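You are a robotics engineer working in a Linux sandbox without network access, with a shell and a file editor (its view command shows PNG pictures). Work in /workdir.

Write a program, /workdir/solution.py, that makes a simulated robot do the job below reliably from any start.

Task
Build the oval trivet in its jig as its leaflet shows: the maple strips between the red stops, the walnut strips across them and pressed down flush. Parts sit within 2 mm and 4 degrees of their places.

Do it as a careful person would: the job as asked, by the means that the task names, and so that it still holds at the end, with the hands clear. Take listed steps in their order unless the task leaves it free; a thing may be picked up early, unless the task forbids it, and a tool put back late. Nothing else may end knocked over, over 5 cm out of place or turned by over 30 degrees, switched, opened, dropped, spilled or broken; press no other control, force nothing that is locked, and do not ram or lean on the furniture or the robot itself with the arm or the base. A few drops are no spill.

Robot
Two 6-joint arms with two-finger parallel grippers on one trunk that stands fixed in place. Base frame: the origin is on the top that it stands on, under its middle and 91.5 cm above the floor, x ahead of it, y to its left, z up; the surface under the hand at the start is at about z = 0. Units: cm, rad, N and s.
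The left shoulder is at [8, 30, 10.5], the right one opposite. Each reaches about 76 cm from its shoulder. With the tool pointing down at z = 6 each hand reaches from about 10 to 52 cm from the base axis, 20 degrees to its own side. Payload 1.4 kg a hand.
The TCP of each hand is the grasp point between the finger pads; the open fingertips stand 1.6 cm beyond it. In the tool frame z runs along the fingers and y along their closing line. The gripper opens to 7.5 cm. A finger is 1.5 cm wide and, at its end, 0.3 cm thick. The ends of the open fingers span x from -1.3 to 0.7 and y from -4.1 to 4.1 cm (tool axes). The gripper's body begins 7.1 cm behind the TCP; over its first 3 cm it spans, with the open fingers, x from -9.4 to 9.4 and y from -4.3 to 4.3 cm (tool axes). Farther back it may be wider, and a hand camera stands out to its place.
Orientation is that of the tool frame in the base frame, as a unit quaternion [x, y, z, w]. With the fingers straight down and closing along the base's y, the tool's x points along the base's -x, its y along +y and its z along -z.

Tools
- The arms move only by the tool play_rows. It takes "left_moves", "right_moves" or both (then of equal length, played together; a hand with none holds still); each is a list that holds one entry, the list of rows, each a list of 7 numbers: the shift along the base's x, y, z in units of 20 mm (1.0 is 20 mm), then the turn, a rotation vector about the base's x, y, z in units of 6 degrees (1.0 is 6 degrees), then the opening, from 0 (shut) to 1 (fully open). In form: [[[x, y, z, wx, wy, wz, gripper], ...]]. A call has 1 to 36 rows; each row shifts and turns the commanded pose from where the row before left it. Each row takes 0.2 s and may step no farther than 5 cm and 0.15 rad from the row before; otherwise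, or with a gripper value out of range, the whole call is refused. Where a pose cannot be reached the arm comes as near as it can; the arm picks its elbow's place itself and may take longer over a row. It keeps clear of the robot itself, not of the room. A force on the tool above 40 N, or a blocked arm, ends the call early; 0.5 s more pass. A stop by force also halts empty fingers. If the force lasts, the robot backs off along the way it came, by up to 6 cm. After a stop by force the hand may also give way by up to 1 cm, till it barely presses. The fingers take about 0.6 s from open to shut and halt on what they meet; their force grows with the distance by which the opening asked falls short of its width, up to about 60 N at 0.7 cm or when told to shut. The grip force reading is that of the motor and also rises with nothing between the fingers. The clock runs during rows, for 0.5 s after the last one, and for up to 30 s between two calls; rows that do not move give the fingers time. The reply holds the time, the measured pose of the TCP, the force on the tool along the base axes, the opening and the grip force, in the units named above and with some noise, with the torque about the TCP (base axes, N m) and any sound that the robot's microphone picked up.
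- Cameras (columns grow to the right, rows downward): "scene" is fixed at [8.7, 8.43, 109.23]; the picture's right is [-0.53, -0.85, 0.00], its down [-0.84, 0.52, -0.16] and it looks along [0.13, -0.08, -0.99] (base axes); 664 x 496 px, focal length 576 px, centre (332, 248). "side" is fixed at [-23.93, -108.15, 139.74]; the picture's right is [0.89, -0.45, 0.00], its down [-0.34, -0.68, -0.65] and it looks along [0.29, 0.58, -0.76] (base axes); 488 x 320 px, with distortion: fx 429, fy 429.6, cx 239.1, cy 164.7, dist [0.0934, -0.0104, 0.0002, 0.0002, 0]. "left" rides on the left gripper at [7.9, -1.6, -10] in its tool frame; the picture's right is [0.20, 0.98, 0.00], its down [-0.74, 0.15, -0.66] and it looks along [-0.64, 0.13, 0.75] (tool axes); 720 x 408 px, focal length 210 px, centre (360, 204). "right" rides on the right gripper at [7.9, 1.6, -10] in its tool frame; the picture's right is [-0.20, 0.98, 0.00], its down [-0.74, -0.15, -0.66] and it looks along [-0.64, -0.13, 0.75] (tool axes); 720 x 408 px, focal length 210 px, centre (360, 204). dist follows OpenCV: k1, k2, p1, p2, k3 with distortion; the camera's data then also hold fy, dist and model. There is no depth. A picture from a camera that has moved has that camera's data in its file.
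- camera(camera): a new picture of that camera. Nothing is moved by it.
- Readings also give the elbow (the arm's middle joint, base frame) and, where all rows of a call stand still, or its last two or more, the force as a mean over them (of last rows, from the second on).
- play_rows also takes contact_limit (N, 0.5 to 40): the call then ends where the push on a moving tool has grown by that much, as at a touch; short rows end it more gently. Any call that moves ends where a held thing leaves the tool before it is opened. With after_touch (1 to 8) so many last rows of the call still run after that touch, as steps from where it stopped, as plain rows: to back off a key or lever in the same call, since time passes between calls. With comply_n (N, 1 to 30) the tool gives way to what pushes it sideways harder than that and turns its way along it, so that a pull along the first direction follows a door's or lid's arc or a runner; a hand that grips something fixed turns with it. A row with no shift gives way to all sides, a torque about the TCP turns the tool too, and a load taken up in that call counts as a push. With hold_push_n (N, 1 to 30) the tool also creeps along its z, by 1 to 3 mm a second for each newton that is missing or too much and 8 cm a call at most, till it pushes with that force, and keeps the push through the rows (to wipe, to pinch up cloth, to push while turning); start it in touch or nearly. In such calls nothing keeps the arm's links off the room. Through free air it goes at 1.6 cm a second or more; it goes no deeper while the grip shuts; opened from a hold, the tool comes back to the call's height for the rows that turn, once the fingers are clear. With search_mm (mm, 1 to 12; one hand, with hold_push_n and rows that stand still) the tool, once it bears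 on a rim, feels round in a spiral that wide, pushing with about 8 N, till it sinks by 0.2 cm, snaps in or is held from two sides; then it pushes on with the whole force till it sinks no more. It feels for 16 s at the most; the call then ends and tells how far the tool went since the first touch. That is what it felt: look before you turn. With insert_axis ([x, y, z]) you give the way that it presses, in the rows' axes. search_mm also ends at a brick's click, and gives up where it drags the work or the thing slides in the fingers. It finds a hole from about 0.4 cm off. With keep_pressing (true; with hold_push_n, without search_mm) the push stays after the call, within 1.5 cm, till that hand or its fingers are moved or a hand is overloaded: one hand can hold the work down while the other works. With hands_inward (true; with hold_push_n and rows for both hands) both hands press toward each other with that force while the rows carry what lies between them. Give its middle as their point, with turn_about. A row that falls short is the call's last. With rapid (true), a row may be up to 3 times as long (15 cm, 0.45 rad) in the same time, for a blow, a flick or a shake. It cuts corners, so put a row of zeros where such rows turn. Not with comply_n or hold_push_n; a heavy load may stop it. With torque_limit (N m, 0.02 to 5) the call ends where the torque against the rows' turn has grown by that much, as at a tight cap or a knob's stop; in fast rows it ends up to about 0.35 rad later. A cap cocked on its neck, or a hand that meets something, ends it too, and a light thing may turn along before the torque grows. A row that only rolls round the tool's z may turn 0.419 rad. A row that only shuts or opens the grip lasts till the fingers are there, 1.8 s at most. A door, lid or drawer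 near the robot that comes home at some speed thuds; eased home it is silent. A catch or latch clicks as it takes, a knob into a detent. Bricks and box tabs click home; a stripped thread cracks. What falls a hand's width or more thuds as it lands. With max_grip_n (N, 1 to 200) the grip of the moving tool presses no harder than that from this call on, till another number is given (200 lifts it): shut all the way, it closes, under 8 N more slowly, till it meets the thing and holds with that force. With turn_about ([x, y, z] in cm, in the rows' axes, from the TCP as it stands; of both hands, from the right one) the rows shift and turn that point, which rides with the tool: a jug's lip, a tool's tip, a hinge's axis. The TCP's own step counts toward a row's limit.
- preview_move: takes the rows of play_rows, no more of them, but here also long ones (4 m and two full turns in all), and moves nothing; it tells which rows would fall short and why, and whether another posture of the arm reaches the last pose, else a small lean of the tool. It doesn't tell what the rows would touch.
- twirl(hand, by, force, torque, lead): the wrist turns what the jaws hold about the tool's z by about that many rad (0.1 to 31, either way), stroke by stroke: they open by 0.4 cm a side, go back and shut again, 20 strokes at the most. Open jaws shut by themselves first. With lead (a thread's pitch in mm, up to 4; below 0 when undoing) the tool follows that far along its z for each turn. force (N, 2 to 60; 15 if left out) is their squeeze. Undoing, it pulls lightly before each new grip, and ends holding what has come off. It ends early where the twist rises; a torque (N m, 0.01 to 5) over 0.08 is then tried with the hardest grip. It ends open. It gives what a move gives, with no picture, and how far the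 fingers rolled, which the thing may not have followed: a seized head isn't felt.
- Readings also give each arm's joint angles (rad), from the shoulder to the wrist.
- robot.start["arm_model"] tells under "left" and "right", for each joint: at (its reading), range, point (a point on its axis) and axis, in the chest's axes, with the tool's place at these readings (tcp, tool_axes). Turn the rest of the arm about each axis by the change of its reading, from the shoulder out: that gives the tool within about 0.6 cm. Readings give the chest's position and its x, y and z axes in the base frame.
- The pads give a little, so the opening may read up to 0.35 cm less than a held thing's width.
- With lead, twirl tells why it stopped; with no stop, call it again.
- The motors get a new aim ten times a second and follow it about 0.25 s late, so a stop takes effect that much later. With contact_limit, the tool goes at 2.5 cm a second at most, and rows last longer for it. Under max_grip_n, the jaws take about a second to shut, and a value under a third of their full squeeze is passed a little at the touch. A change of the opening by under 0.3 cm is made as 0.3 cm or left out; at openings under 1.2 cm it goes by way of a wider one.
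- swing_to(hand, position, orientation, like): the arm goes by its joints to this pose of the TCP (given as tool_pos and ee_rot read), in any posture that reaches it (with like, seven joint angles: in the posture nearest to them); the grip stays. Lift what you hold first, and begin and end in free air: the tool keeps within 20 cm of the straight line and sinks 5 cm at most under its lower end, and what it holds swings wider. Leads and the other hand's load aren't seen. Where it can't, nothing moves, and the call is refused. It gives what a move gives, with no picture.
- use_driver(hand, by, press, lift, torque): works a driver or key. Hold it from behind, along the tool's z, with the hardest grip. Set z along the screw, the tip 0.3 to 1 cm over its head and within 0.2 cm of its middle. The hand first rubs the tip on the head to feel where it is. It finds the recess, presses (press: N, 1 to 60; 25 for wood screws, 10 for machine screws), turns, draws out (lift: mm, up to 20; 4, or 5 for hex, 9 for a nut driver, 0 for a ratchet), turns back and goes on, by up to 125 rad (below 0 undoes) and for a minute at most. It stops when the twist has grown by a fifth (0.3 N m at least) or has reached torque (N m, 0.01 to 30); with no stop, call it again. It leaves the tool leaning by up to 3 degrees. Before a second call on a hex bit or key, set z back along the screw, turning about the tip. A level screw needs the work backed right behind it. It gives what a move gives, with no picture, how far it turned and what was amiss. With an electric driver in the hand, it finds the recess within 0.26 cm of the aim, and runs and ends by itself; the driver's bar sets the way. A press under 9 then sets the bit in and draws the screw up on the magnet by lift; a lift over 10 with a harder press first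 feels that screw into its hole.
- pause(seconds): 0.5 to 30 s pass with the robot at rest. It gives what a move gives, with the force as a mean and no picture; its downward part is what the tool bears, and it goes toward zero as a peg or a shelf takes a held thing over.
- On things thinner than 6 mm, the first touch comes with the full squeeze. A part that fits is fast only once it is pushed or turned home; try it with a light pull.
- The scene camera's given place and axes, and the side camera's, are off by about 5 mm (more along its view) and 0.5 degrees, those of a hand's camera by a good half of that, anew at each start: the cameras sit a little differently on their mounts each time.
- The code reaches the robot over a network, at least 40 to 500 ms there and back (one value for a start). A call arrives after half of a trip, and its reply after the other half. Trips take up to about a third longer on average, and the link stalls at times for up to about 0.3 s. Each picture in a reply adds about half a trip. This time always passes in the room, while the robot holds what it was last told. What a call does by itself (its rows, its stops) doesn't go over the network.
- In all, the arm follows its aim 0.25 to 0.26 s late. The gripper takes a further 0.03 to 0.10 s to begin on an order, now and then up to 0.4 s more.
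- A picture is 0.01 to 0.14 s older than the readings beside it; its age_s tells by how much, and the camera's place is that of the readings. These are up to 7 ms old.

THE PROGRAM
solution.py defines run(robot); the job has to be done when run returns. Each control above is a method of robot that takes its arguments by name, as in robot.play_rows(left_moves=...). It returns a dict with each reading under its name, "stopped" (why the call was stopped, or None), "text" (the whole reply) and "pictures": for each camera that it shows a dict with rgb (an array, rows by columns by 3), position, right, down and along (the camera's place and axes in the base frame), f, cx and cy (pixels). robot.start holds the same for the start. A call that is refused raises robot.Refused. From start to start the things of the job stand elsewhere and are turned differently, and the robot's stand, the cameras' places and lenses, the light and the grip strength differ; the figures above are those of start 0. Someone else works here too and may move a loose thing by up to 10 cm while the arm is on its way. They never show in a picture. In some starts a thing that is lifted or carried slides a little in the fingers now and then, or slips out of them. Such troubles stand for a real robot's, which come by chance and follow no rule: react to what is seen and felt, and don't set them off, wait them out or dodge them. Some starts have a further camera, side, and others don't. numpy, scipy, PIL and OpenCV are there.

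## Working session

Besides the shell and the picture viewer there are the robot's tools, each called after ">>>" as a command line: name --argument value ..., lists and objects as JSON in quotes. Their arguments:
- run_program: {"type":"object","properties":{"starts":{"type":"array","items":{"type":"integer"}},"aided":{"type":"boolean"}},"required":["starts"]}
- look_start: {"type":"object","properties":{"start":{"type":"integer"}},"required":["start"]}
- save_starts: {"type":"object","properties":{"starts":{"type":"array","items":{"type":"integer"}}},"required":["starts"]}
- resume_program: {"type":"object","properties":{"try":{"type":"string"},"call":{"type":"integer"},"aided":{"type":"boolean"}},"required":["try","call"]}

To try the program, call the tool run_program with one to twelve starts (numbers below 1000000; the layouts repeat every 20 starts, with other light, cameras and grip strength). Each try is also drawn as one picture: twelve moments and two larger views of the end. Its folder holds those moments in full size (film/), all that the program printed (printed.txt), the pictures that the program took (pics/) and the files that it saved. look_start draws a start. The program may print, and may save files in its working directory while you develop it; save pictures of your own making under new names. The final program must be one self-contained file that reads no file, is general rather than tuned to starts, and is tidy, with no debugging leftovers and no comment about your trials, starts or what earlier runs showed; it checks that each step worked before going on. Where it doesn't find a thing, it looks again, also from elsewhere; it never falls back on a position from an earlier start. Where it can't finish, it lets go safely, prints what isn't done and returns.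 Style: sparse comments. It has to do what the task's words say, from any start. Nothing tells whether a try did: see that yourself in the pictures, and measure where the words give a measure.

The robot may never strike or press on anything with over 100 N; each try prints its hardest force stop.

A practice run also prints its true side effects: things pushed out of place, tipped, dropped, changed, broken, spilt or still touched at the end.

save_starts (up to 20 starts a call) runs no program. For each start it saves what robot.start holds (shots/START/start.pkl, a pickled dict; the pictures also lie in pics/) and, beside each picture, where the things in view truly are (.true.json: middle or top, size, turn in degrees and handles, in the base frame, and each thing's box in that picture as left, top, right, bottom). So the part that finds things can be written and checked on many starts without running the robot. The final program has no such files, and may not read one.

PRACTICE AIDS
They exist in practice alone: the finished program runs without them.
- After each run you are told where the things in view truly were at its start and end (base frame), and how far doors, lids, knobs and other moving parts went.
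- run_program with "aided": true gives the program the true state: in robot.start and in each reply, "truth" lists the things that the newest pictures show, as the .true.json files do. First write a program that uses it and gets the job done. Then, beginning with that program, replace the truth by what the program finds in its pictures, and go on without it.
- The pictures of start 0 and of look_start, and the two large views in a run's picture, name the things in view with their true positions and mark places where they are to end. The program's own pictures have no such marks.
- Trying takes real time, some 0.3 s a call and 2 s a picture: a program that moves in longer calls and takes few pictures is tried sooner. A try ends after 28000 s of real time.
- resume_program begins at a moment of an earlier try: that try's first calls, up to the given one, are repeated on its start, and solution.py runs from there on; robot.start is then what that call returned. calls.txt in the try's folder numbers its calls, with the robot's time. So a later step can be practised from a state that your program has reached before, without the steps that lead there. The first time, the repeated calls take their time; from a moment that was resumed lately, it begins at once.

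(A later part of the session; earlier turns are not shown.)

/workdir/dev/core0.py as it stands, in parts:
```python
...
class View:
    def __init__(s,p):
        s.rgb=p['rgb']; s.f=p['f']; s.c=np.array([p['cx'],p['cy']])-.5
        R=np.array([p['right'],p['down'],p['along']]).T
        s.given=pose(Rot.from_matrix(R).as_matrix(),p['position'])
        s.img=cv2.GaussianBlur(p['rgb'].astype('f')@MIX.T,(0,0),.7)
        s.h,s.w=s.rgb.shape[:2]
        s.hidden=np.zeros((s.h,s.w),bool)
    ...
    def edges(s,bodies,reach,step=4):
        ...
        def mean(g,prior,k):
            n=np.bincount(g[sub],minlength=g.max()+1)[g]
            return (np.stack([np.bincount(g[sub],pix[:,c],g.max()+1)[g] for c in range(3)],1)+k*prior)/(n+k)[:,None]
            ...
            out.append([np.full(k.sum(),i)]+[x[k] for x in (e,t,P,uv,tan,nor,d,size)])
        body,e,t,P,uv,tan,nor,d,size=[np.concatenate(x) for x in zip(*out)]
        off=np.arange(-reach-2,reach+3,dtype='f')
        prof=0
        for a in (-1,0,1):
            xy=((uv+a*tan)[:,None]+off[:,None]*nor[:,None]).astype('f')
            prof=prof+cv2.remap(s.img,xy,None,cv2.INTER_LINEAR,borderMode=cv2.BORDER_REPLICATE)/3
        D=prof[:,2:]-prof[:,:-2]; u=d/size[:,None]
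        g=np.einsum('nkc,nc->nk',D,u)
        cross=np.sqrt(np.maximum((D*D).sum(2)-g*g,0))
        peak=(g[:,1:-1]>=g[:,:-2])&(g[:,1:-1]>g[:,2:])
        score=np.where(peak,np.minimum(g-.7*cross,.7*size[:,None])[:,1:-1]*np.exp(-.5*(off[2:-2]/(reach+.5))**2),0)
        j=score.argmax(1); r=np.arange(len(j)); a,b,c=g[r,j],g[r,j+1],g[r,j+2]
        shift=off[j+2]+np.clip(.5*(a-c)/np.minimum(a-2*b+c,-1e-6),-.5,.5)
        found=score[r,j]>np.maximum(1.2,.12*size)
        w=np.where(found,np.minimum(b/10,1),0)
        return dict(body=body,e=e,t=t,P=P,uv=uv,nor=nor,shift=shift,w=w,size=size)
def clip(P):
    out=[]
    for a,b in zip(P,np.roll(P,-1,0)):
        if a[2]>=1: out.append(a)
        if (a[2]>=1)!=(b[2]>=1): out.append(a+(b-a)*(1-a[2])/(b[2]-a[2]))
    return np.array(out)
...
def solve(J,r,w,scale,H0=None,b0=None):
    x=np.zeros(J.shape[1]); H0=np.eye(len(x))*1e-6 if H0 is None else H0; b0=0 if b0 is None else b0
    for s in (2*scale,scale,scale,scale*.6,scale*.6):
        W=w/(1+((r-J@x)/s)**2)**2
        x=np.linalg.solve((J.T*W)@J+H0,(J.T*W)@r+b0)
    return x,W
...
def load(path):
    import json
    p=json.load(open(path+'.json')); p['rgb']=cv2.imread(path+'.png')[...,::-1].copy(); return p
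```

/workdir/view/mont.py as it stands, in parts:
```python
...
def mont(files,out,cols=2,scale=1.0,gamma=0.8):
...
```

View /workdir/view/r.png

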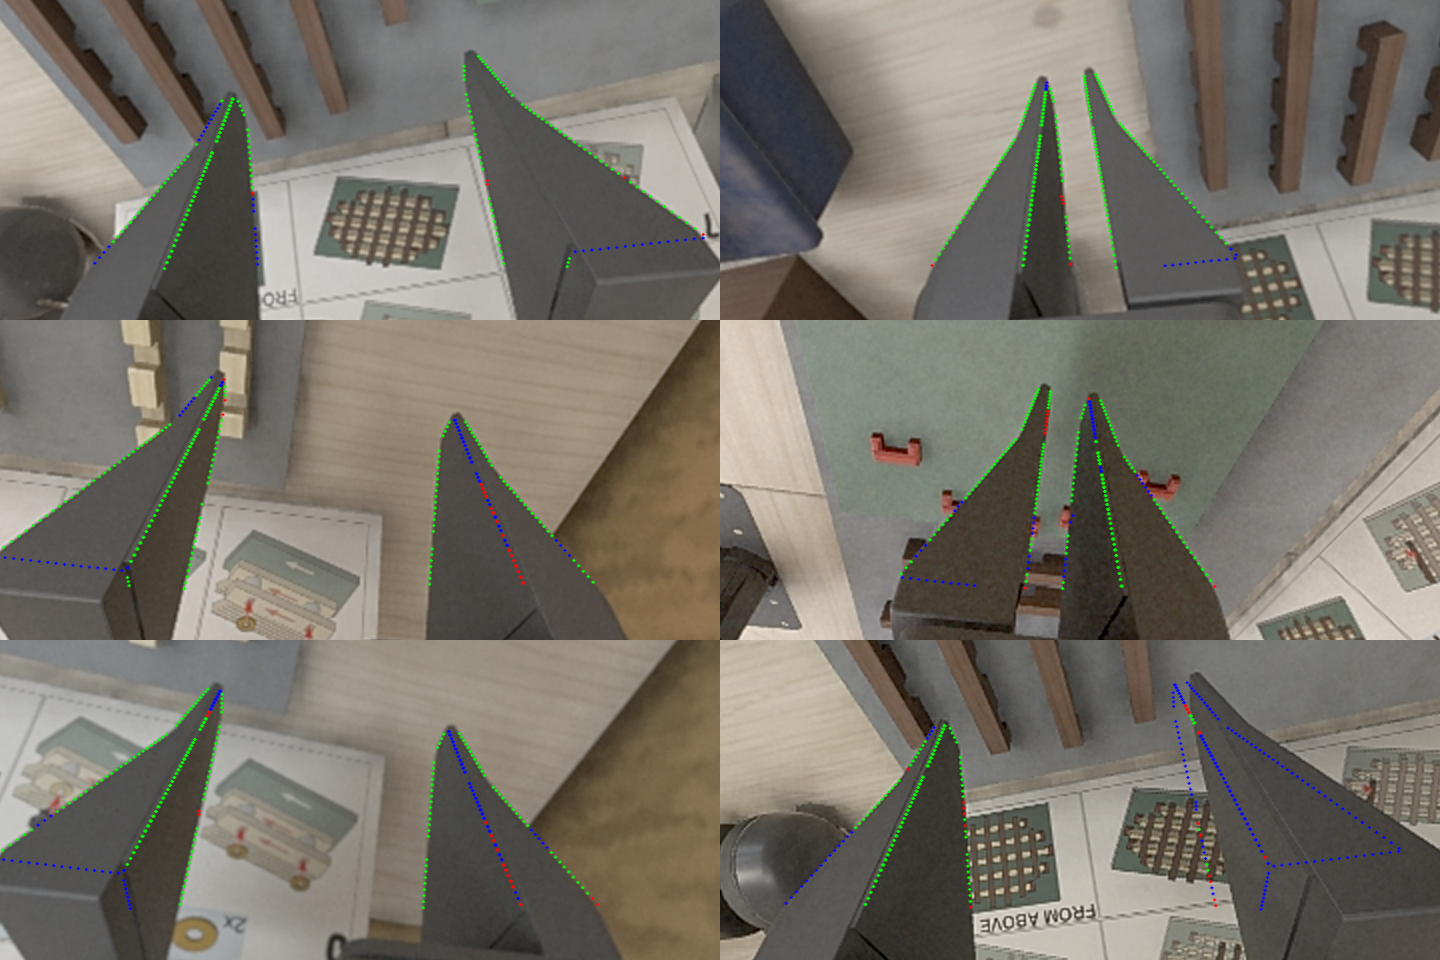

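```bash
cd /workdir; cat > src/1_model.py <<'E'
"""Builds the oval lattice trivet in its jig.

The scene camera finds the jig and the strips. The hand cameras then fit models of the jig, the
strips and the fingers to their pictures, and every grasp and insertion is steered by these fits.
Lengths are in cm, poses are 4 x 4 matrices.
"""
import itertools

import cv2
import numpy as np
from scipy.spatial.transform import Rotation

DEG = np.pi / 180
OTHER, GREY, GREEN, RED, MAPLE, WALNUT, FINGER = range(7)

PITCH, WIDE, HIGH = 3.4, 1.2, 1.8
BOARD_TOP, JIG_TOP, STOP_TOP = 1.2, 2.68, 3.2
LATTICE_TOP = JIG_TOP + HIGH
MAPLE_ROWS = {-2: 14.2, -1: 21.2, 0: 23.8, 1: 21.2, 2: 14.2}
NOTCHES = {14.2: 4, 21.2: 6, 23.8: 6, 10.6: 3, 17.2: 5, 20.0: 5}
# The leaflet's steps: wood, length and offset from the jig's middle in pitches.
STEPS = [(MAPLE, 23.8, 0), (MAPLE, 21.2, 1), (MAPLE, 21.2, -1), (MAPLE, 14.2, 2), (MAPLE, 14.2, -2),
         (WALNUT, 20.0, 0.5), (WALNUT, 20.0, -0.5), (WALNUT, 17.2, 1.5), (WALNUT, 17.2, -1.5),
         (WALNUT, 10.6, 2.5), (WALNUT, 10.6, -2.5)]
OPEN = 7.5
TIP = np.array([-0.1, 0, 1.5])


# ---------------------------------------------------------------- poses

def pose(p=(0, 0, 0), turn=(0, 0, 0)):
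    T = np.eye(4)
    T[:3, :3] = Rotation.from_rotvec(turn).as_matrix()
    T[:3, 3] = p
    return T


def frame(p, R):
    return pose(p, Rotation.from_matrix(R).as_rotvec())


def inv(T):
    return np.linalg.inv(T)


def apply(T, P):
    return np.asarray(P) @ T[:3, :3].T + T[:3, 3]


def difference(A, B):
    """The shift and the turn, in outer axes, that take B to A."""
    return np.r_[A[:3, 3] - B[:3, 3], Rotation.from_matrix(A[:3, :3] @ B[:3, :3].T).as_rotvec()]


def moved(T, step):
    out = pose(turn=step[3:]) @ T
    out[:3, 3] = T[:3, 3] + step[:3]
    return out


def raised(T, by):
    return pose((0, 0, by)) @ T


def heading(T):
    return np.arctan2(T[1, 0], T[0, 0])


def tool_pose(tip, yaw=0.0, pitch=0.0):
    """The fingertips at `tip`, the camera facing `yaw` and the fingers leaning forward by `pitch`."""
    return pose(tip, (0, 0, yaw)) @ pose(turn=(0, np.pi - pitch, 0)) @ pose(-TIP)


# ---------------------------------------------------------------- shapes

class Shape:
    """A solid given by its faces (corners counter-clockwise from outside) and their materials."""

    def __init__(self, faces):
        corners = [np.array(c, float) for c, _ in faces]
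        self.material = np.array([m for _, m in faces])
        normal = np.array([np.cross(c, np.roll(c, -1, 0)).sum(0) for c in corners])
        self.normal = normal / np.linalg.norm(normal, axis=1, keepdims=True)
        self.start = np.vstack(corners)
        self.end = np.vstack([np.roll(c, -1, 0) for c in corners])
        self.face = np.repeat(np.arange(len(faces)), [len(c) for c in corners])
        self.cuts = np.r_[0, np.cumsum([len(c) for c in corners])]


def stack(levels, material):
    """Faces through rectangles (x0, x1, y0, y1, z) of rising z."""
    rings = []
    for x0, x1, y0, y1, z in levels:
        (x0, x1), (y0, y1) = sorted((x0, x1)), sorted((y0, y1))
        rings.append([(x0, y0, z), (x1, y0, z), (x1, y1, z), (x0, y1, z)])
    sides = [[lo[k - 1], lo[k], hi[k], hi[k - 1]] for lo, hi in zip(rings, rings[1:]) for k in range(4)]
    return [(corners, material) for corners in [rings[-1]] + sides]


def stop_blocks():
    for (row, length), side in itertools.product(MAPLE_ROWS.items(), (1, -1)):
        x, y = row * PITCH, length / 2 + 0.05
        yield x - 1.15, x + 1.15, side * y, side * (y + 0.71)
        yield x - 1.15, x - 0.63, side * y, side * (y - 0.8)
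        yield x + 0.63, x + 1.15, side * y, side * (y - 0.8)


BOARD, PLATE = (-12, 19, -38, 38), (-10.5, 10.5, -13, 13)


def kit_shape():
    faces = stack([(*BOARD, 0), (*BOARD, BOARD_TOP)], GREY)
    faces += stack([(*PLATE, BOARD_TOP), (*PLATE, JIG_TOP)], GREEN)
    for block in stop_blocks():
        faces += stack([(*block, JIG_TOP), (*block, 3.04)], RED)
    return Shape(faces)


def strip_shape(wood, length):
    """Along x and upright as in the trivet: maple is notched above, walnut below."""
    h, w, n, bevel = HIGH / 2, WIDE / 2, 0.625, 0.06
    outline = [(-length / 2, -h), (length / 2, -h), (length / 2, h)]
    for x in ((NOTCHES[length] - 1) / 2 - np.arange(NOTCHES[length])) * PITCH:
        outline += [(x + n + bevel, h), (x + n, 0), (x - n, 0), (x - n - bevel, h)]
    outline.append((-length / 2, h))
    if wood == WALNUT:
        outline = [(x, -z) for x, z in outline[::-1]]
    faces = [[(x, -w, z) for x, z in outline], [(x, w, z) for x, z in outline[::-1]]]
    for (x0, z0), (x1, z1) in zip(outline, outline[1:] + outline[:1]):
        faces.append([(x0, -w, z0), (x0, w, z0), (x1, w, z1), (x1, -w, z1)])
    return Shape([(corners, wood) for corners in faces])


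def finger_shape(width):
    levels = [(-8.3, 0.61, 0.42, 3.16, -7.0), (-3.0, 0.5, 0.13, 0.8, -1.09), (-0.7, 0.52, 0.0, 0.34, 1.46)]
    faces = []
    for side in (1, -1):
        faces += stack([(x0, x1, side * (width / 2 + y0), side * (width / 2 + y1), z)
                        for x0, x1, y0, y1, z in levels], FINGER)
    return Shape(faces)


class Body:
    """A shape with a pose in the world, or in the camera's frame if it rides with the camera."""

    def __init__(self, shape, T, slack=None, rides=False):
        self.shape, self.T, self.slack, self.rides = shape, T, slack, rides
        self.match = self.tint = 0.0
        self.samples = 0


def slack(x, y, z, roll, pitch, yaw):
    """How far a pose may be off, in its own axes: cm and degrees."""
    return np.array([x, y, z, roll * DEG, pitch * DEG, yaw * DEG])


class Strip:
    def __init__(self, wood, length, T):
        self.wood, self.length, self.T = wood, length, T
        self.shape = strip_shape(wood, length)

    @property
    def roll(self):
        """Quarter turns about its length from upright."""
        return int(np.round(np.arctan2(self.T[2, 1], self.T[2, 2]) / (np.pi / 2))) % 4

    @property
    def section(self):
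        """Width and height as it lies."""
        return (HIGH, WIDE) if self.roll % 2 else (WIDE, HIGH)

    @property
    def level(self):
        """Its pose with z through whichever face is uppermost."""
        return self.T @ pose(turn=(-self.roll * np.pi / 2, 0, 0))

    def ends(self, T=None):
        return apply(self.T if T is None else T, [(-self.length / 2, 0, 0), (self.length / 2, 0, 0)])


E
cat > src/2_vision.py <<'E'
# ---------------------------------------------------------------- vision

OPPONENT = np.array([[0.2, 0.3, 0.1], [1, -1, 0], [0.4, 0.4, -0.8]], np.float32)


def ramp(x, low, high):
    return np.clip((x - low) / (high - low), 0, 1)


def in_front(P):
    """The part of a polygon that lies at least 1 cm before the camera."""
    out = []
    for a, b in zip(P, np.roll(P, -1, 0)):
        if a[2] >= 1:
            out.append(a)
        if (a[2] >= 1) != (b[2] >= 1):
            out.append(a + (b - a) * (1 - a[2]) / (b[2] - a[2]))
    return np.array(out)


def sample(image, uv, border=cv2.BORDER_CONSTANT):
    return cv2.remap(image, uv.astype(np.float32), None, cv2.INTER_LINEAR, borderMode=border)


class View:
    """One picture with the pose T of its camera."""

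    def __init__(self, picture, rows=None):
        self.rgb = np.asarray(picture["rgb"])[:rows].astype(np.float32)
        self.height, self.width = self.rgb.shape[:2]
        self.f = float(picture["f"])
        self.centre = np.array([picture["cx"], picture["cy"]]) - 0.5
        self.T = frame(picture["position"], np.array([picture[k] for k in ("right", "down", "along")]).T)
        self.image = cv2.GaussianBlur(self.rgb @ OPPONENT.T, (0, 0), 0.7)
        self.log = np.log(cv2.GaussianBlur(self.rgb, (0, 0), 0.8) + 2)
        self.maps = None

    def pixels(self, P):
        return self.f * P[..., :2] / np.maximum(P[..., 2:], 0.1) + self.centre

    def project(self, P):
        return self.pixels(apply(inv(self.T), P))

    def local(self, body):
        return body.T if body.rides else inv(self.T) @ body.T

    def classify(self, grey):
        """How much each pixel looks like each material, given the kit board's grey."""
        r, g, b = np.moveaxis(self.log - grey, 2, 0)
        red, yellow = r - g, g - b
        self.maps = {
            GREEN: ramp(-red, 0.04, 0.1) * ramp(yellow, 0, 0.06),
            RED: ramp(red, 0.4, 0.6) * ramp(r, -0.9, -0.6),
            MAPLE: ramp(yellow, 0.13, 0.19) * ramp(red, -0.01, 0.04) * ramp(-red, -0.24, -0.18) * ramp(g, -0.6, -0.3),
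            WALNUT: ramp(red, 0.13, 0.2) * ramp(-g, -0.25, -0.05) * (1 - ramp(red, 0.45, 0.6) * ramp(r, -0.9, -0.6))}

    def board_grey(self, bodies):
        """The median colour of the kit board, or None where too little of it shows."""
        label, _, material, _ = self.render(bodies)
        board = material[label] == GREY
        return np.median(self.log[board], 0) if board.sum() > 2000 else None

    def render(self, bodies):
        """Face numbers and inverse depths of all pixels, each face's material, each body's first face."""
        label = np.zeros((self.height, self.width), np.int32)
        near = np.zeros(label.shape, np.float32)
        U = ((np.arange(self.width) - self.centre[0]) / self.f).astype(np.float32)
        V = ((np.arange(self.height) - self.centre[1]) / self.f).astype(np.float32)[:, None]
        first = [1]
        for body in bodies:
            shape, T = body.shape, self.local(body)
            corners, normal = apply(T, shape.start), shape.normal @ T[:3, :3].T
            plane = (normal * corners[shape.cuts[:-1]]).sum(1)
            for k in np.flatnonzero(plane < -1e-3):
                P = corners[shape.cuts[k]:shape.cuts[k + 1]]
                P = in_front(P) if P[:, 2].min() < 1 else P
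                if len(P) < 3:
                    continue
                uv = self.pixels(P)
                x0, y0 = np.maximum(uv.min(0), 0).astype(int)
                x1, y1 = np.minimum(uv.max(0) + 2, (self.width, self.height)).astype(int)
                if x1 <= x0 or y1 <= y0:
                    continue
                inside = np.zeros((y1 - y0, x1 - x0), np.uint8)
                cv2.fillPoly(inside, [np.round((uv - (x0, y0)) * 16).astype(np.int32)], 1, shift=4)
                a, b, c = (normal[k] / plane[k]).astype(np.float32)
                z = np.minimum(a * U[x0:x1] + b * V[y0:y1] + c, np.float32(1 / P[:, 2].min()))
                hit = (inside > 0) & (z > near[y0:y1, x0:x1])
                near[y0:y1, x0:x1][hit] = z[hit]
                label[y0:y1, x0:x1][hit] = first[-1] + k
            first.append(first[-1] + len(shape.normal))
        return label, near, np.concatenate([[OTHER]] + [b.shape.material for b in bodies]), first

    def face_colours(self, bodies, label, material):
        """The mean colour of all faces that share a material and a direction."""
        normal = np.vstack([np.zeros((1, 3))] + [b.shape.normal @ self.local(b)[:3, :3].T for b in bodies])
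        alike = np.unique(np.c_[material, np.round(normal * 4)], axis=0, return_inverse=True)[1].ravel()
        faces, pixels = label[::2, ::2].ravel(), self.image[::2, ::2].reshape(-1, 3)
        sums = np.stack([np.bincount(faces, pixels[:, c], len(material)) for c in range(3)], 1)
        counts = np.bincount(faces, minlength=len(material))
        colour = 0
        for group, weight in ((material, 1e-3), (alike, 3)):
            same = (group[:, None] == group).astype(float)
            colour = (same @ sums + weight * colour) / (same @ counts + weight)[:, None]
        return colour

    def outline(self, body, first, label, near):
        """Points on a body's visible edges, with the edges' normals and the faces on both sides."""
        shape, T = body.shape, self.local(body)
        A, B = apply(T, shape.start), apply(T, shape.end)
        facing = ((shape.normal @ T[:3, :3].T)[shape.face] * A).sum(1) < 0
        edge = np.flatnonzero(facing & (np.maximum(A[:, 2], B[:, 2]) > 2))
        span = np.linalg.norm(A[edge] - B[edge], axis=1) * self.f / np.maximum((A + B)[edge, 2] / 2, 10)
        count = np.ceil(span / 4).astype(int)
        t = (np.arange(count.sum()) - np.repeat(np.cumsum(count) - count, count) + 0.5) / np.repeat(count, count)
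        edge = np.repeat(edge, count)
        along = B[edge] - A[edge]
        P = A[edge] + t[:, None] * along
        uv = self.pixels(P)
        tangent = (self.pixels(P + 1e-3 * along) - uv) * 1e3
        span = np.linalg.norm(tangent, axis=1) + 1e-9
        normal = np.c_[-tangent[:, 1], tangent[:, 0]] / span[:, None]
        ok = (P[:, 2] > 2) & (uv > 4).all(1) & (uv < (self.width - 5, self.height - 5)).all(1)
        ok &= span * np.minimum(t, 1 - t) > 1.5
        edge, P, uv, normal = edge[ok], P[ok], uv[ok], normal[ok]
        inner, outer = (tuple(np.round(uv + d * normal).astype(int).T[::-1]) for d in (-1.6, 1.8))
        ok = (label[inner] == first + shape.face[edge]) & (label[outer] != label[inner])
        ok &= near[outer] * P[:, 2] < 1.02
        return P[ok], normal[ok], label[inner][ok], label[outer][ok]

    def edge_shifts(self, P, normal, step, reach):
        """How far along its normal the expected colour step lies from each point, and how clearly."""
        size = np.linalg.norm(step, axis=1) + 1e-6
        offsets = np.arange(-reach - 2, reach + 3)
        line = self.pixels(P)[:, None] + offsets[:, None] * normal[:, None]
        tangent = (normal[:, ::-1] * (1, -1))[:, None]
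        profile = sum(sample(self.image, line + a * tangent, cv2.BORDER_REPLICATE) for a in (-1, 0, 1)) / 3
        slope = profile[:, 2:] - profile[:, :-2]
        like = np.einsum("nkc,nc->nk", slope, step / size[:, None])
        unlike = np.sqrt(np.maximum((slope ** 2).sum(2) - like ** 2, 0))
        peak = (like[:, 1:-1] >= like[:, :-2]) & (like[:, 1:-1] > like[:, 2:])
        score = np.minimum(like - 0.7 * unlike, 0.7 * size[:, None])[:, 1:-1] * peak
        score *= np.exp(-0.5 * (offsets[2:-2] / (reach + 0.5)) ** 2)
        best, row = score.argmax(1), np.arange(len(P))
        a, b, c = like[row, best], like[row, best + 1], like[row, best + 2]
        shift = offsets[best + 2] + np.clip(0.5 * (a - c) / np.minimum(a - 2 * b + c, -1e-6), -0.5, 0.5)
        found = (score[row, best] > np.maximum(1.2, 0.12 * size)) & (size > 2)
        return shift, found * np.clip(b / 10, 0, 1)

    def fit(self, bodies, camera_slack=None, reaches=(6, 4, 2, 2)):
        """Moves the camera and the bodies that have slack till the models' edges lie on the picture's."""
        free = [i for i, b in enumerate(bodies) if b.slack is not None]
        slacks = [np.full(6, 1e-6) if camera_slack is None else camera_slack] + [bodies[i].slack for i in free]
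        stiffness, total = 1.5 / np.concatenate(slacks) ** 2, np.zeros(6 * len(slacks))
        for reach in reaches:
            label, near, material, first = self.render(bodies)
            colour = self.face_colours(bodies, label, material)
            found = [self.outline(b, first[i], label, near) for i, b in enumerate(bodies)]
            owner = np.repeat(np.arange(len(bodies)), [len(f[0]) for f in found])
            if not len(owner):
                return
            P, normal, inner, outer = (np.concatenate(x) for x in zip(*found))
            shift, weight = self.edge_shifts(P, normal, colour[outer] - colour[inner], reach)
            weight *= (material[inner] != RED) | (material[outer] != RED)
            pull = self.f * np.c_[normal / P[:, 2:], -(normal * P[:, :2]).sum(1) / P[:, 2] ** 2]
            J = np.zeros((len(P), len(total)))
            J[:, :6] = -np.c_[pull, np.cross(P, pull)] * np.array([not b.rides for b in bodies])[owner, None]
            for k, i in enumerate(free, 1):
                T, own = self.local(bodies[i]), owner == i
                g = pull[own] @ T[:3, :3]
                J[own, 6 * k:6 * k + 6] = np.c_[g, np.cross(apply(inv(T), P[own]), g)]
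            step = np.zeros(len(total))
            for scale in np.array([2, 1, 1, 0.6, 0.6]) * max(reach / 2, 1):
                JW = J.T * (weight / (1 + ((shift - J @ step) / scale) ** 2) ** 2)
                step = np.linalg.solve(JW @ J + np.diag(stiffness), JW @ shift - stiffness * total)
            total += step
            self.T = self.T @ pose(step[:3], step[3:6])
            for k, i in enumerate(free, 1):
                bodies[i].T = bodies[i].T @ pose(step[6 * k:6 * k + 3], step[6 * k + 3:6 * k + 6])
        good = (weight > 0) * np.exp(-0.5 * ((shift - J @ step) / 0.9) ** 2)
        counted = (material[inner] != RED) | (material[outer] != RED)
        for i, body in enumerate(bodies):
            own = (owner == i) & counted
            body.samples = own.sum()
            body.match = good[own].sum() / max(body.samples, 1)
            if self.maps and body.shape.material[0] in self.maps:
                shown = (label >= first[i]) & (label < first[i + 1])
                body.tint = self.maps[body.shape.material[0]][shown].sum() / max(shown.sum(), 1)

    def slide(self, bodies, body, material, span, turn):
        """The flat shift and turn (in degrees) of a body that best lays it on pixels of its material."""
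        label, near, materials, first = self.render(bodies)
        i = bodies.index(body)
        own = (label >= first[i]) & (label < first[i + 1]) & (materials[label] == material)
        if own.sum() < 30:
            return np.eye(4)
        grown = cv2.dilate(near * own, np.ones((9, 9), np.uint8))
        rim = (grown > 0) & ~own & (materials[label] != material) & (materials[label] != FINGER)
        points, weights = [], []
        for mask, depth, sign in ((own, near, 1), (rim, grown, -0.7)):
            v, u = (x[::max(mask.sum() // 300, 1)] for x in np.nonzero(mask))
            points.append(np.c_[(np.c_[u, v] - self.centre) / self.f, np.ones(len(u))] / depth[v, u, None])
            weights.append(np.full(len(u), sign / max(len(u), 1)))
        points, weights = apply(self.T, np.vstack(points)), np.concatenate(weights)
        middle = points[weights > 0].mean(0)
        grid = np.linspace(-span, span, 2 * int(span / 0.15) + 1)
        shifts = np.array([(x, y, 0) for x in grid for y in grid])
        likeness, best = cv2.GaussianBlur(self.maps[material], (0, 0), 1), (-9, None)
        for angle in np.arange(-turn, turn + 0.1, 1.5):
            spin = pose(middle, (0, 0, angle * DEG)) @ pose(-middle)
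            score = sample(likeness, self.project(apply(spin, points) + shifts[:, None])) @ weights
            score -= 0.03 * (shifts ** 2).sum(1) / span ** 2 + 0.01 * (angle / (turn + 1)) ** 2
            if score.max() > best[0]:
                best = score.max(), pose(shifts[score.argmax()]) @ spin
        return best[1]


CELL = 0.25


def plan_points(T, box, z):
    """World points of a grid over the box (x0, x1, y0, y1) of frame T, rows along x."""
    X, Y = np.meshgrid(np.arange(box[0], box[1], CELL), np.arange(box[2], box[3], CELL), indexing="ij")
    return apply(T, np.stack([X, Y, np.full_like(X, z)], -1))


def find_jig(view):
    """The jig's pose, from the pattern of red stops on green."""
    view.classify(np.median(view.log.reshape(-1, 3), 0) * 0 + np.median(view.log))
    points = plan_points(np.eye(4), (0, 65, -45, 45), 3)
    uv = view.project(points)
    redness = sample(view.log[..., 0] - view.log[..., 1], uv)
    plan = ramp(redness - cv2.medianBlur((redness * 100 + 100).clip(0, 255).astype(np.uint8), 21) / 100 + 1, 0.25, 0.6)
    X, Y = np.meshgrid(*[np.arange(-64, 65) * CELL] * 2, indexing="ij")
    best = (-9, None)
    for yaw in np.arange(-60, 61, 2) * DEG:
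        x, y = X * np.cos(yaw) + Y * np.sin(yaw), Y * np.cos(yaw) - X * np.sin(yaw)
        pattern = np.zeros(X.shape, np.float32)
        for x0, x1, y0, y1 in stop_blocks():
            pattern[(x > x0) & (x < x1) & (y > min(y0, y1)) & (y < max(y0, y1))] = 1
        pattern = cv2.GaussianBlur(pattern, (0, 0), 1)
        score = cv2.matchTemplate(plan.astype(np.float32), pattern - pattern.mean(), cv2.TM_CCORR) / (pattern ** 2).sum()
        if score.max() > best[0]:
            i, j = np.unravel_index(score.argmax(), score.shape)
            best = score.max(), pose((*points[i + 64, j + 64, :2], 0), (0, 0, yaw))
    return best[1] if best[0] > 0.3 else None


def find_bars(plan, unknown, points, lengths):
    """Lays bars of the given lengths on a top view of one wood, best first: (length, middle, yaw)."""
    rows, columns = plan.shape
    size = int(np.hypot(rows, columns))
    turned = []
    for angle in np.arange(-90, 90, 1.5):
        M = cv2.getRotationMatrix2D((columns / 2, rows / 2), -angle, 1)
        corners = np.array([(0, 0, 1), (columns, 0, 1), (0, rows, 1), (columns, rows, 1)]) @ M.T
        M[:, 2] -= corners.min(0)
        turned.append((M, tuple(np.minimum(np.ptp(corners, axis=0), size).astype(int))))
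    plan, unknown, lengths, bars = plan.copy(), unknown.copy(), list(lengths), []
    while lengths:
        gain = (plan - 0.45) * (1 - unknown)
        peaks = []
        for M, shape in turned:
            band = cv2.blur(cv2.warpAffine(gain, M, shape, borderValue=-0.45), (5, 1))
            flank = np.minimum(np.roll(band, 7, 1), np.roll(band, -7, 1))
            ridge = band - 0.7 * np.maximum(flank, 0)
            for length in set(lengths):
                n = 2 * int(length / CELL / 2) + 1
                inside = cv2.boxFilter(ridge, -1, (1, n), normalize=False)
                beyond = cv2.boxFilter(np.maximum(ridge, 0), -1, (1, 7), normalize=False)
                score = inside - np.roll(beyond, n // 2 + 5, 0) - np.roll(beyond, -n // 2 - 4, 0)
                _, top, _, at = cv2.minMaxLoc(score)
                peaks.append((top, length, at, M))
        top, length, at, M = max(peaks, key=lambda p: p[0])
        if top < 0.1 * length / CELL:
            break
        half = length / CELL / 2
        ends = np.array([(at[0], at[1] + s * half, 1) for s in (-1, 1)]) @ cv2.invertAffineTransform(M).T
        cv2.line(unknown, *(tuple(np.round(e).astype(int).tolist()) for e in ends), 1, 7)
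        world = points[0, 0] + ends[:, 1:] * (points[1, 0] - points[0, 0]) + ends[:, :1] * (points[0, 1] - points[0, 0])
        bars.append((length, world.mean(0), np.arctan2(*(world[1] - world[0])[1::-1])))
        lengths.remove(length)
    return bars


E
cat > dev/t_scene.py <<'E'
import sys,pickle,json,time; sys.path.insert(0,'.')
exec(open('src/1_model.py').read()+open('src/2_vision.py').read())
from view.mont import mont
KIT=kit_shape(); ims=[]
for s in map(int,sys.argv[1:]):
    d=pickle.load(open(f'shots/{s}/start.pkl','rb')); T=json.load(open(f'shots/{s}/pics/000_scene.true.json'))['things']
    jt=np.array([x for x in T if 'jig' in x['name']][0]['centre'])
    t=time.time(); v=View(d['pictures']['scene']); J=find_jig(v); t1=time.time()-t
    kit=Body(KIT,J); v.fit([kit],slack(.7,.7,1,.5,.5,.5),(4,3,2,2)); v.classify(v.board_grey([kit]))
    P=plan_points(J,(-20,22,-50,50),2.7); uv=v.project(P); out=[]; plans=[]
    t=time.time()
    for wood in (MAPLE,WALNUT):
        plan=sample(v.maps[wood],uv); plans.append(plan)
        for L,m,yaw in find_bars(plan,np.zeros_like(plan),P,[l for w,l,_ in STEPS if w==wood]):
            rel=apply(inv(J),m)[:2]; c=min([x for x in T if 'strip' in x['name']],key=lambda x:np.linalg.norm(np.array(x['centre'][:2])-jt[:2]-rel))
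            e=np.linalg.norm(np.array(c['centre'][:2])-jt[:2]-rel)
            out.append(f"{L}:{e:.1f}{'' if c['size'][0]==L else '!'}")
    print(s,(J[:2,3]-jt[:2]).round(2),round(heading(J)/DEG),round(kit.match,2),*out,round(t1,1),round(time.time()-t,1))
    ims.append((np.dstack([0*plans[0],plans[0],plans[1]])*255).astype('u1')[::-1,::-1]//4*3+sample(v.rgb,uv)[::-1,::-1,::-1].astype('u1')//4)
mont(ims,'view/r.png',3,1.2,1)
E
python3 dev/t_scene.py 0 1 2 3 4 5 6 7 8 9 10 11 12 13 14 15 16 17
```

```text
0 [0. 0.] 0 0.56 23.8:0.1 21.2:0.1 14.2:3.3! 14.2:0.1 21.2:3.3! 20.0:0.1 17.2:0.1 17.2:0.2 20.0:4.4 10.6:4.3! 10.6:0.4 0.1 1.9
1 [0.25 0.  ] 0 0.59 21.2:0.0 21.2:0.3 23.8:0.3 14.2:0.1 14.2:0.2 20.0:0.1 20.0:0.8 17.2:0.1 17.2:0.3 10.6:0.0 10.6:2.0 0.1 1.8
2 [ 1. -1.] 0 0.7 21.2:0.0 23.8:0.1 21.2:0.1 14.2:0.3 14.2:0.2 17.2:0.2 17.2:1.5! 20.0:5.3 20.0:0.2 10.6:2.8! 0.1 1.8
3 [ 0.5  -0.25] 0 0.59 21.2:0.0 21.2:0.3 14.2:0.1 23.8:0.3 14.2:0.2 20.0:0.1 17.2:0.2 10.6:0.2! 10.6:19.5! 17.2:4.5! 0.1 2.0
4 [ 0.25 -1.75] 0 0.61 23.8:0.1 21.2:0.1 21.2:0.3 14.2:0.1 14.2:0.2 17.2:1.0! 17.2:0.2 20.0:5.3! 20.0:0.4 10.6:0.7! 0.1 1.8
5 [-0.25  0.5 ] 0 0.68 23.8:0.3 21.2:0.1 14.2:0.3 14.2:3.3! 17.2:0.1 17.2:0.5! 10.6:0.0 10.6:11.7! 0.1 1.7
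6 [ 0.5  -0.25] 0 0.61 21.2:0.3 23.8:0.3 14.2:0.2 21.2:23.2! 14.2:18.3 20.0:0.1 10.6:0.0 17.2:15.4! 17.2:0.3 20.0:20.0! 10.6:0.2 0.1 2.2
7 [ 0.25 -0.75] 0 0.6 23.8:0.1 21.2:0.1 14.2:0.1 14.2:0.2 21.2:4.0 20.0:0.1 17.2:0.2 17.2:1.5! 20.0:4.5! 10.6:1.5! 10.6:15.7 0.1 1.9
8 [-0.25 -0.5 ] 0 0.55 23.8:0.3 21.2:0.3 14.2:0.3 14.2:4.5 20.0:0.4 17.2:0.2 17.2:0.3 20.0:4.8! 10.6:23.0! 10.6:3.2! 0.1 2.0
9 [-1.25  0.5 ] 0 0.76 21.2:0.0 23.8:0.1 21.2:0.1 14.2:0.3 14.2:0.1 20.0:0.1 17.2:0.1 17.2:1.5! 20.0:1.5! 10.6:0.0 10.6:0.0 0.1 1.9
10 [ 0.25 -0.25] 0 0.69 21.2:0.0 23.8:0.1 21.2:0.1 14.2:0.1 14.2:0.2 20.0:0.0 17.2:0.8! 17.2:0.2 20.0:4.3 10.6:3.2! 0.1 1.9
11 [0.75 0.75] 0 0.55 21.2:0.1 23.8:0.1 21.2:0.0 14.2:0.1 14.2:0.2 20.0:0.1 17.2:0.1 20.0:5.5! 10.6:1.3! 0.1 1.9
12 [0. 0.] 0 0.62 21.2:0.3 23.8:0.3 14.2:0.2 14.2:17.8 20.0:0.1 17.2:0.3 20.0:4.4 17.2:14.3! 10.6:5.1! 10.6:10.2! 0.1 2.0
13 [-0.25  1.  ] 0 0.72 23.8:0.1 21.2:0.1 14.2:0.1 14.2:0.8! 21.2:16.5 20.0:0.1 20.0:0.8 17.2:0.1 10.6:2.8! 10.6:0.0 17.2:3.5! 0.1 1.9
14 [-0.5  0. ] 0 0.69 21.2:0.1 23.8:0.1 21.2:0.3 14.2:0.3 14.2:0.1 20.0:0.1 17.2:0.1 17.2:1.8! 20.0:5.0! 10.6:0.1! 10.6:3.0! 0.1 1.9
15 [-0.25 -1.  ] 0 0.59 21.2:0.3 23.8:0.3 21.2:0.0 14.2:0.1 14.2:0.2 20.0:0.1 17.2:0.2 10.6:19.5! 10.6:19.5! 20.0:17.6 17.2:21.3! 0.1 2.0
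16 [0.5 0. ] 0 0.73 23.8:0.1 21.2:0.3 21.2:0.1 14.2:0.3 14.2:0.1 20.0:0.1 17.2:1.8! 17.2:0.2 20.0:5.0! 10.6:3.0! 10.6:3.3! 0.1 1.8
17 [ 1.  -0.5] 0 0.61 21.2:0.0 23.8:0.1 21.2:0.1 14.2:0.3 14.2:0.1 20.0:0.1 17.2:0.1 17.2:0.2 20.0:4.5 10.6:3.3! 10.6:0.4 0.1 1.9
```

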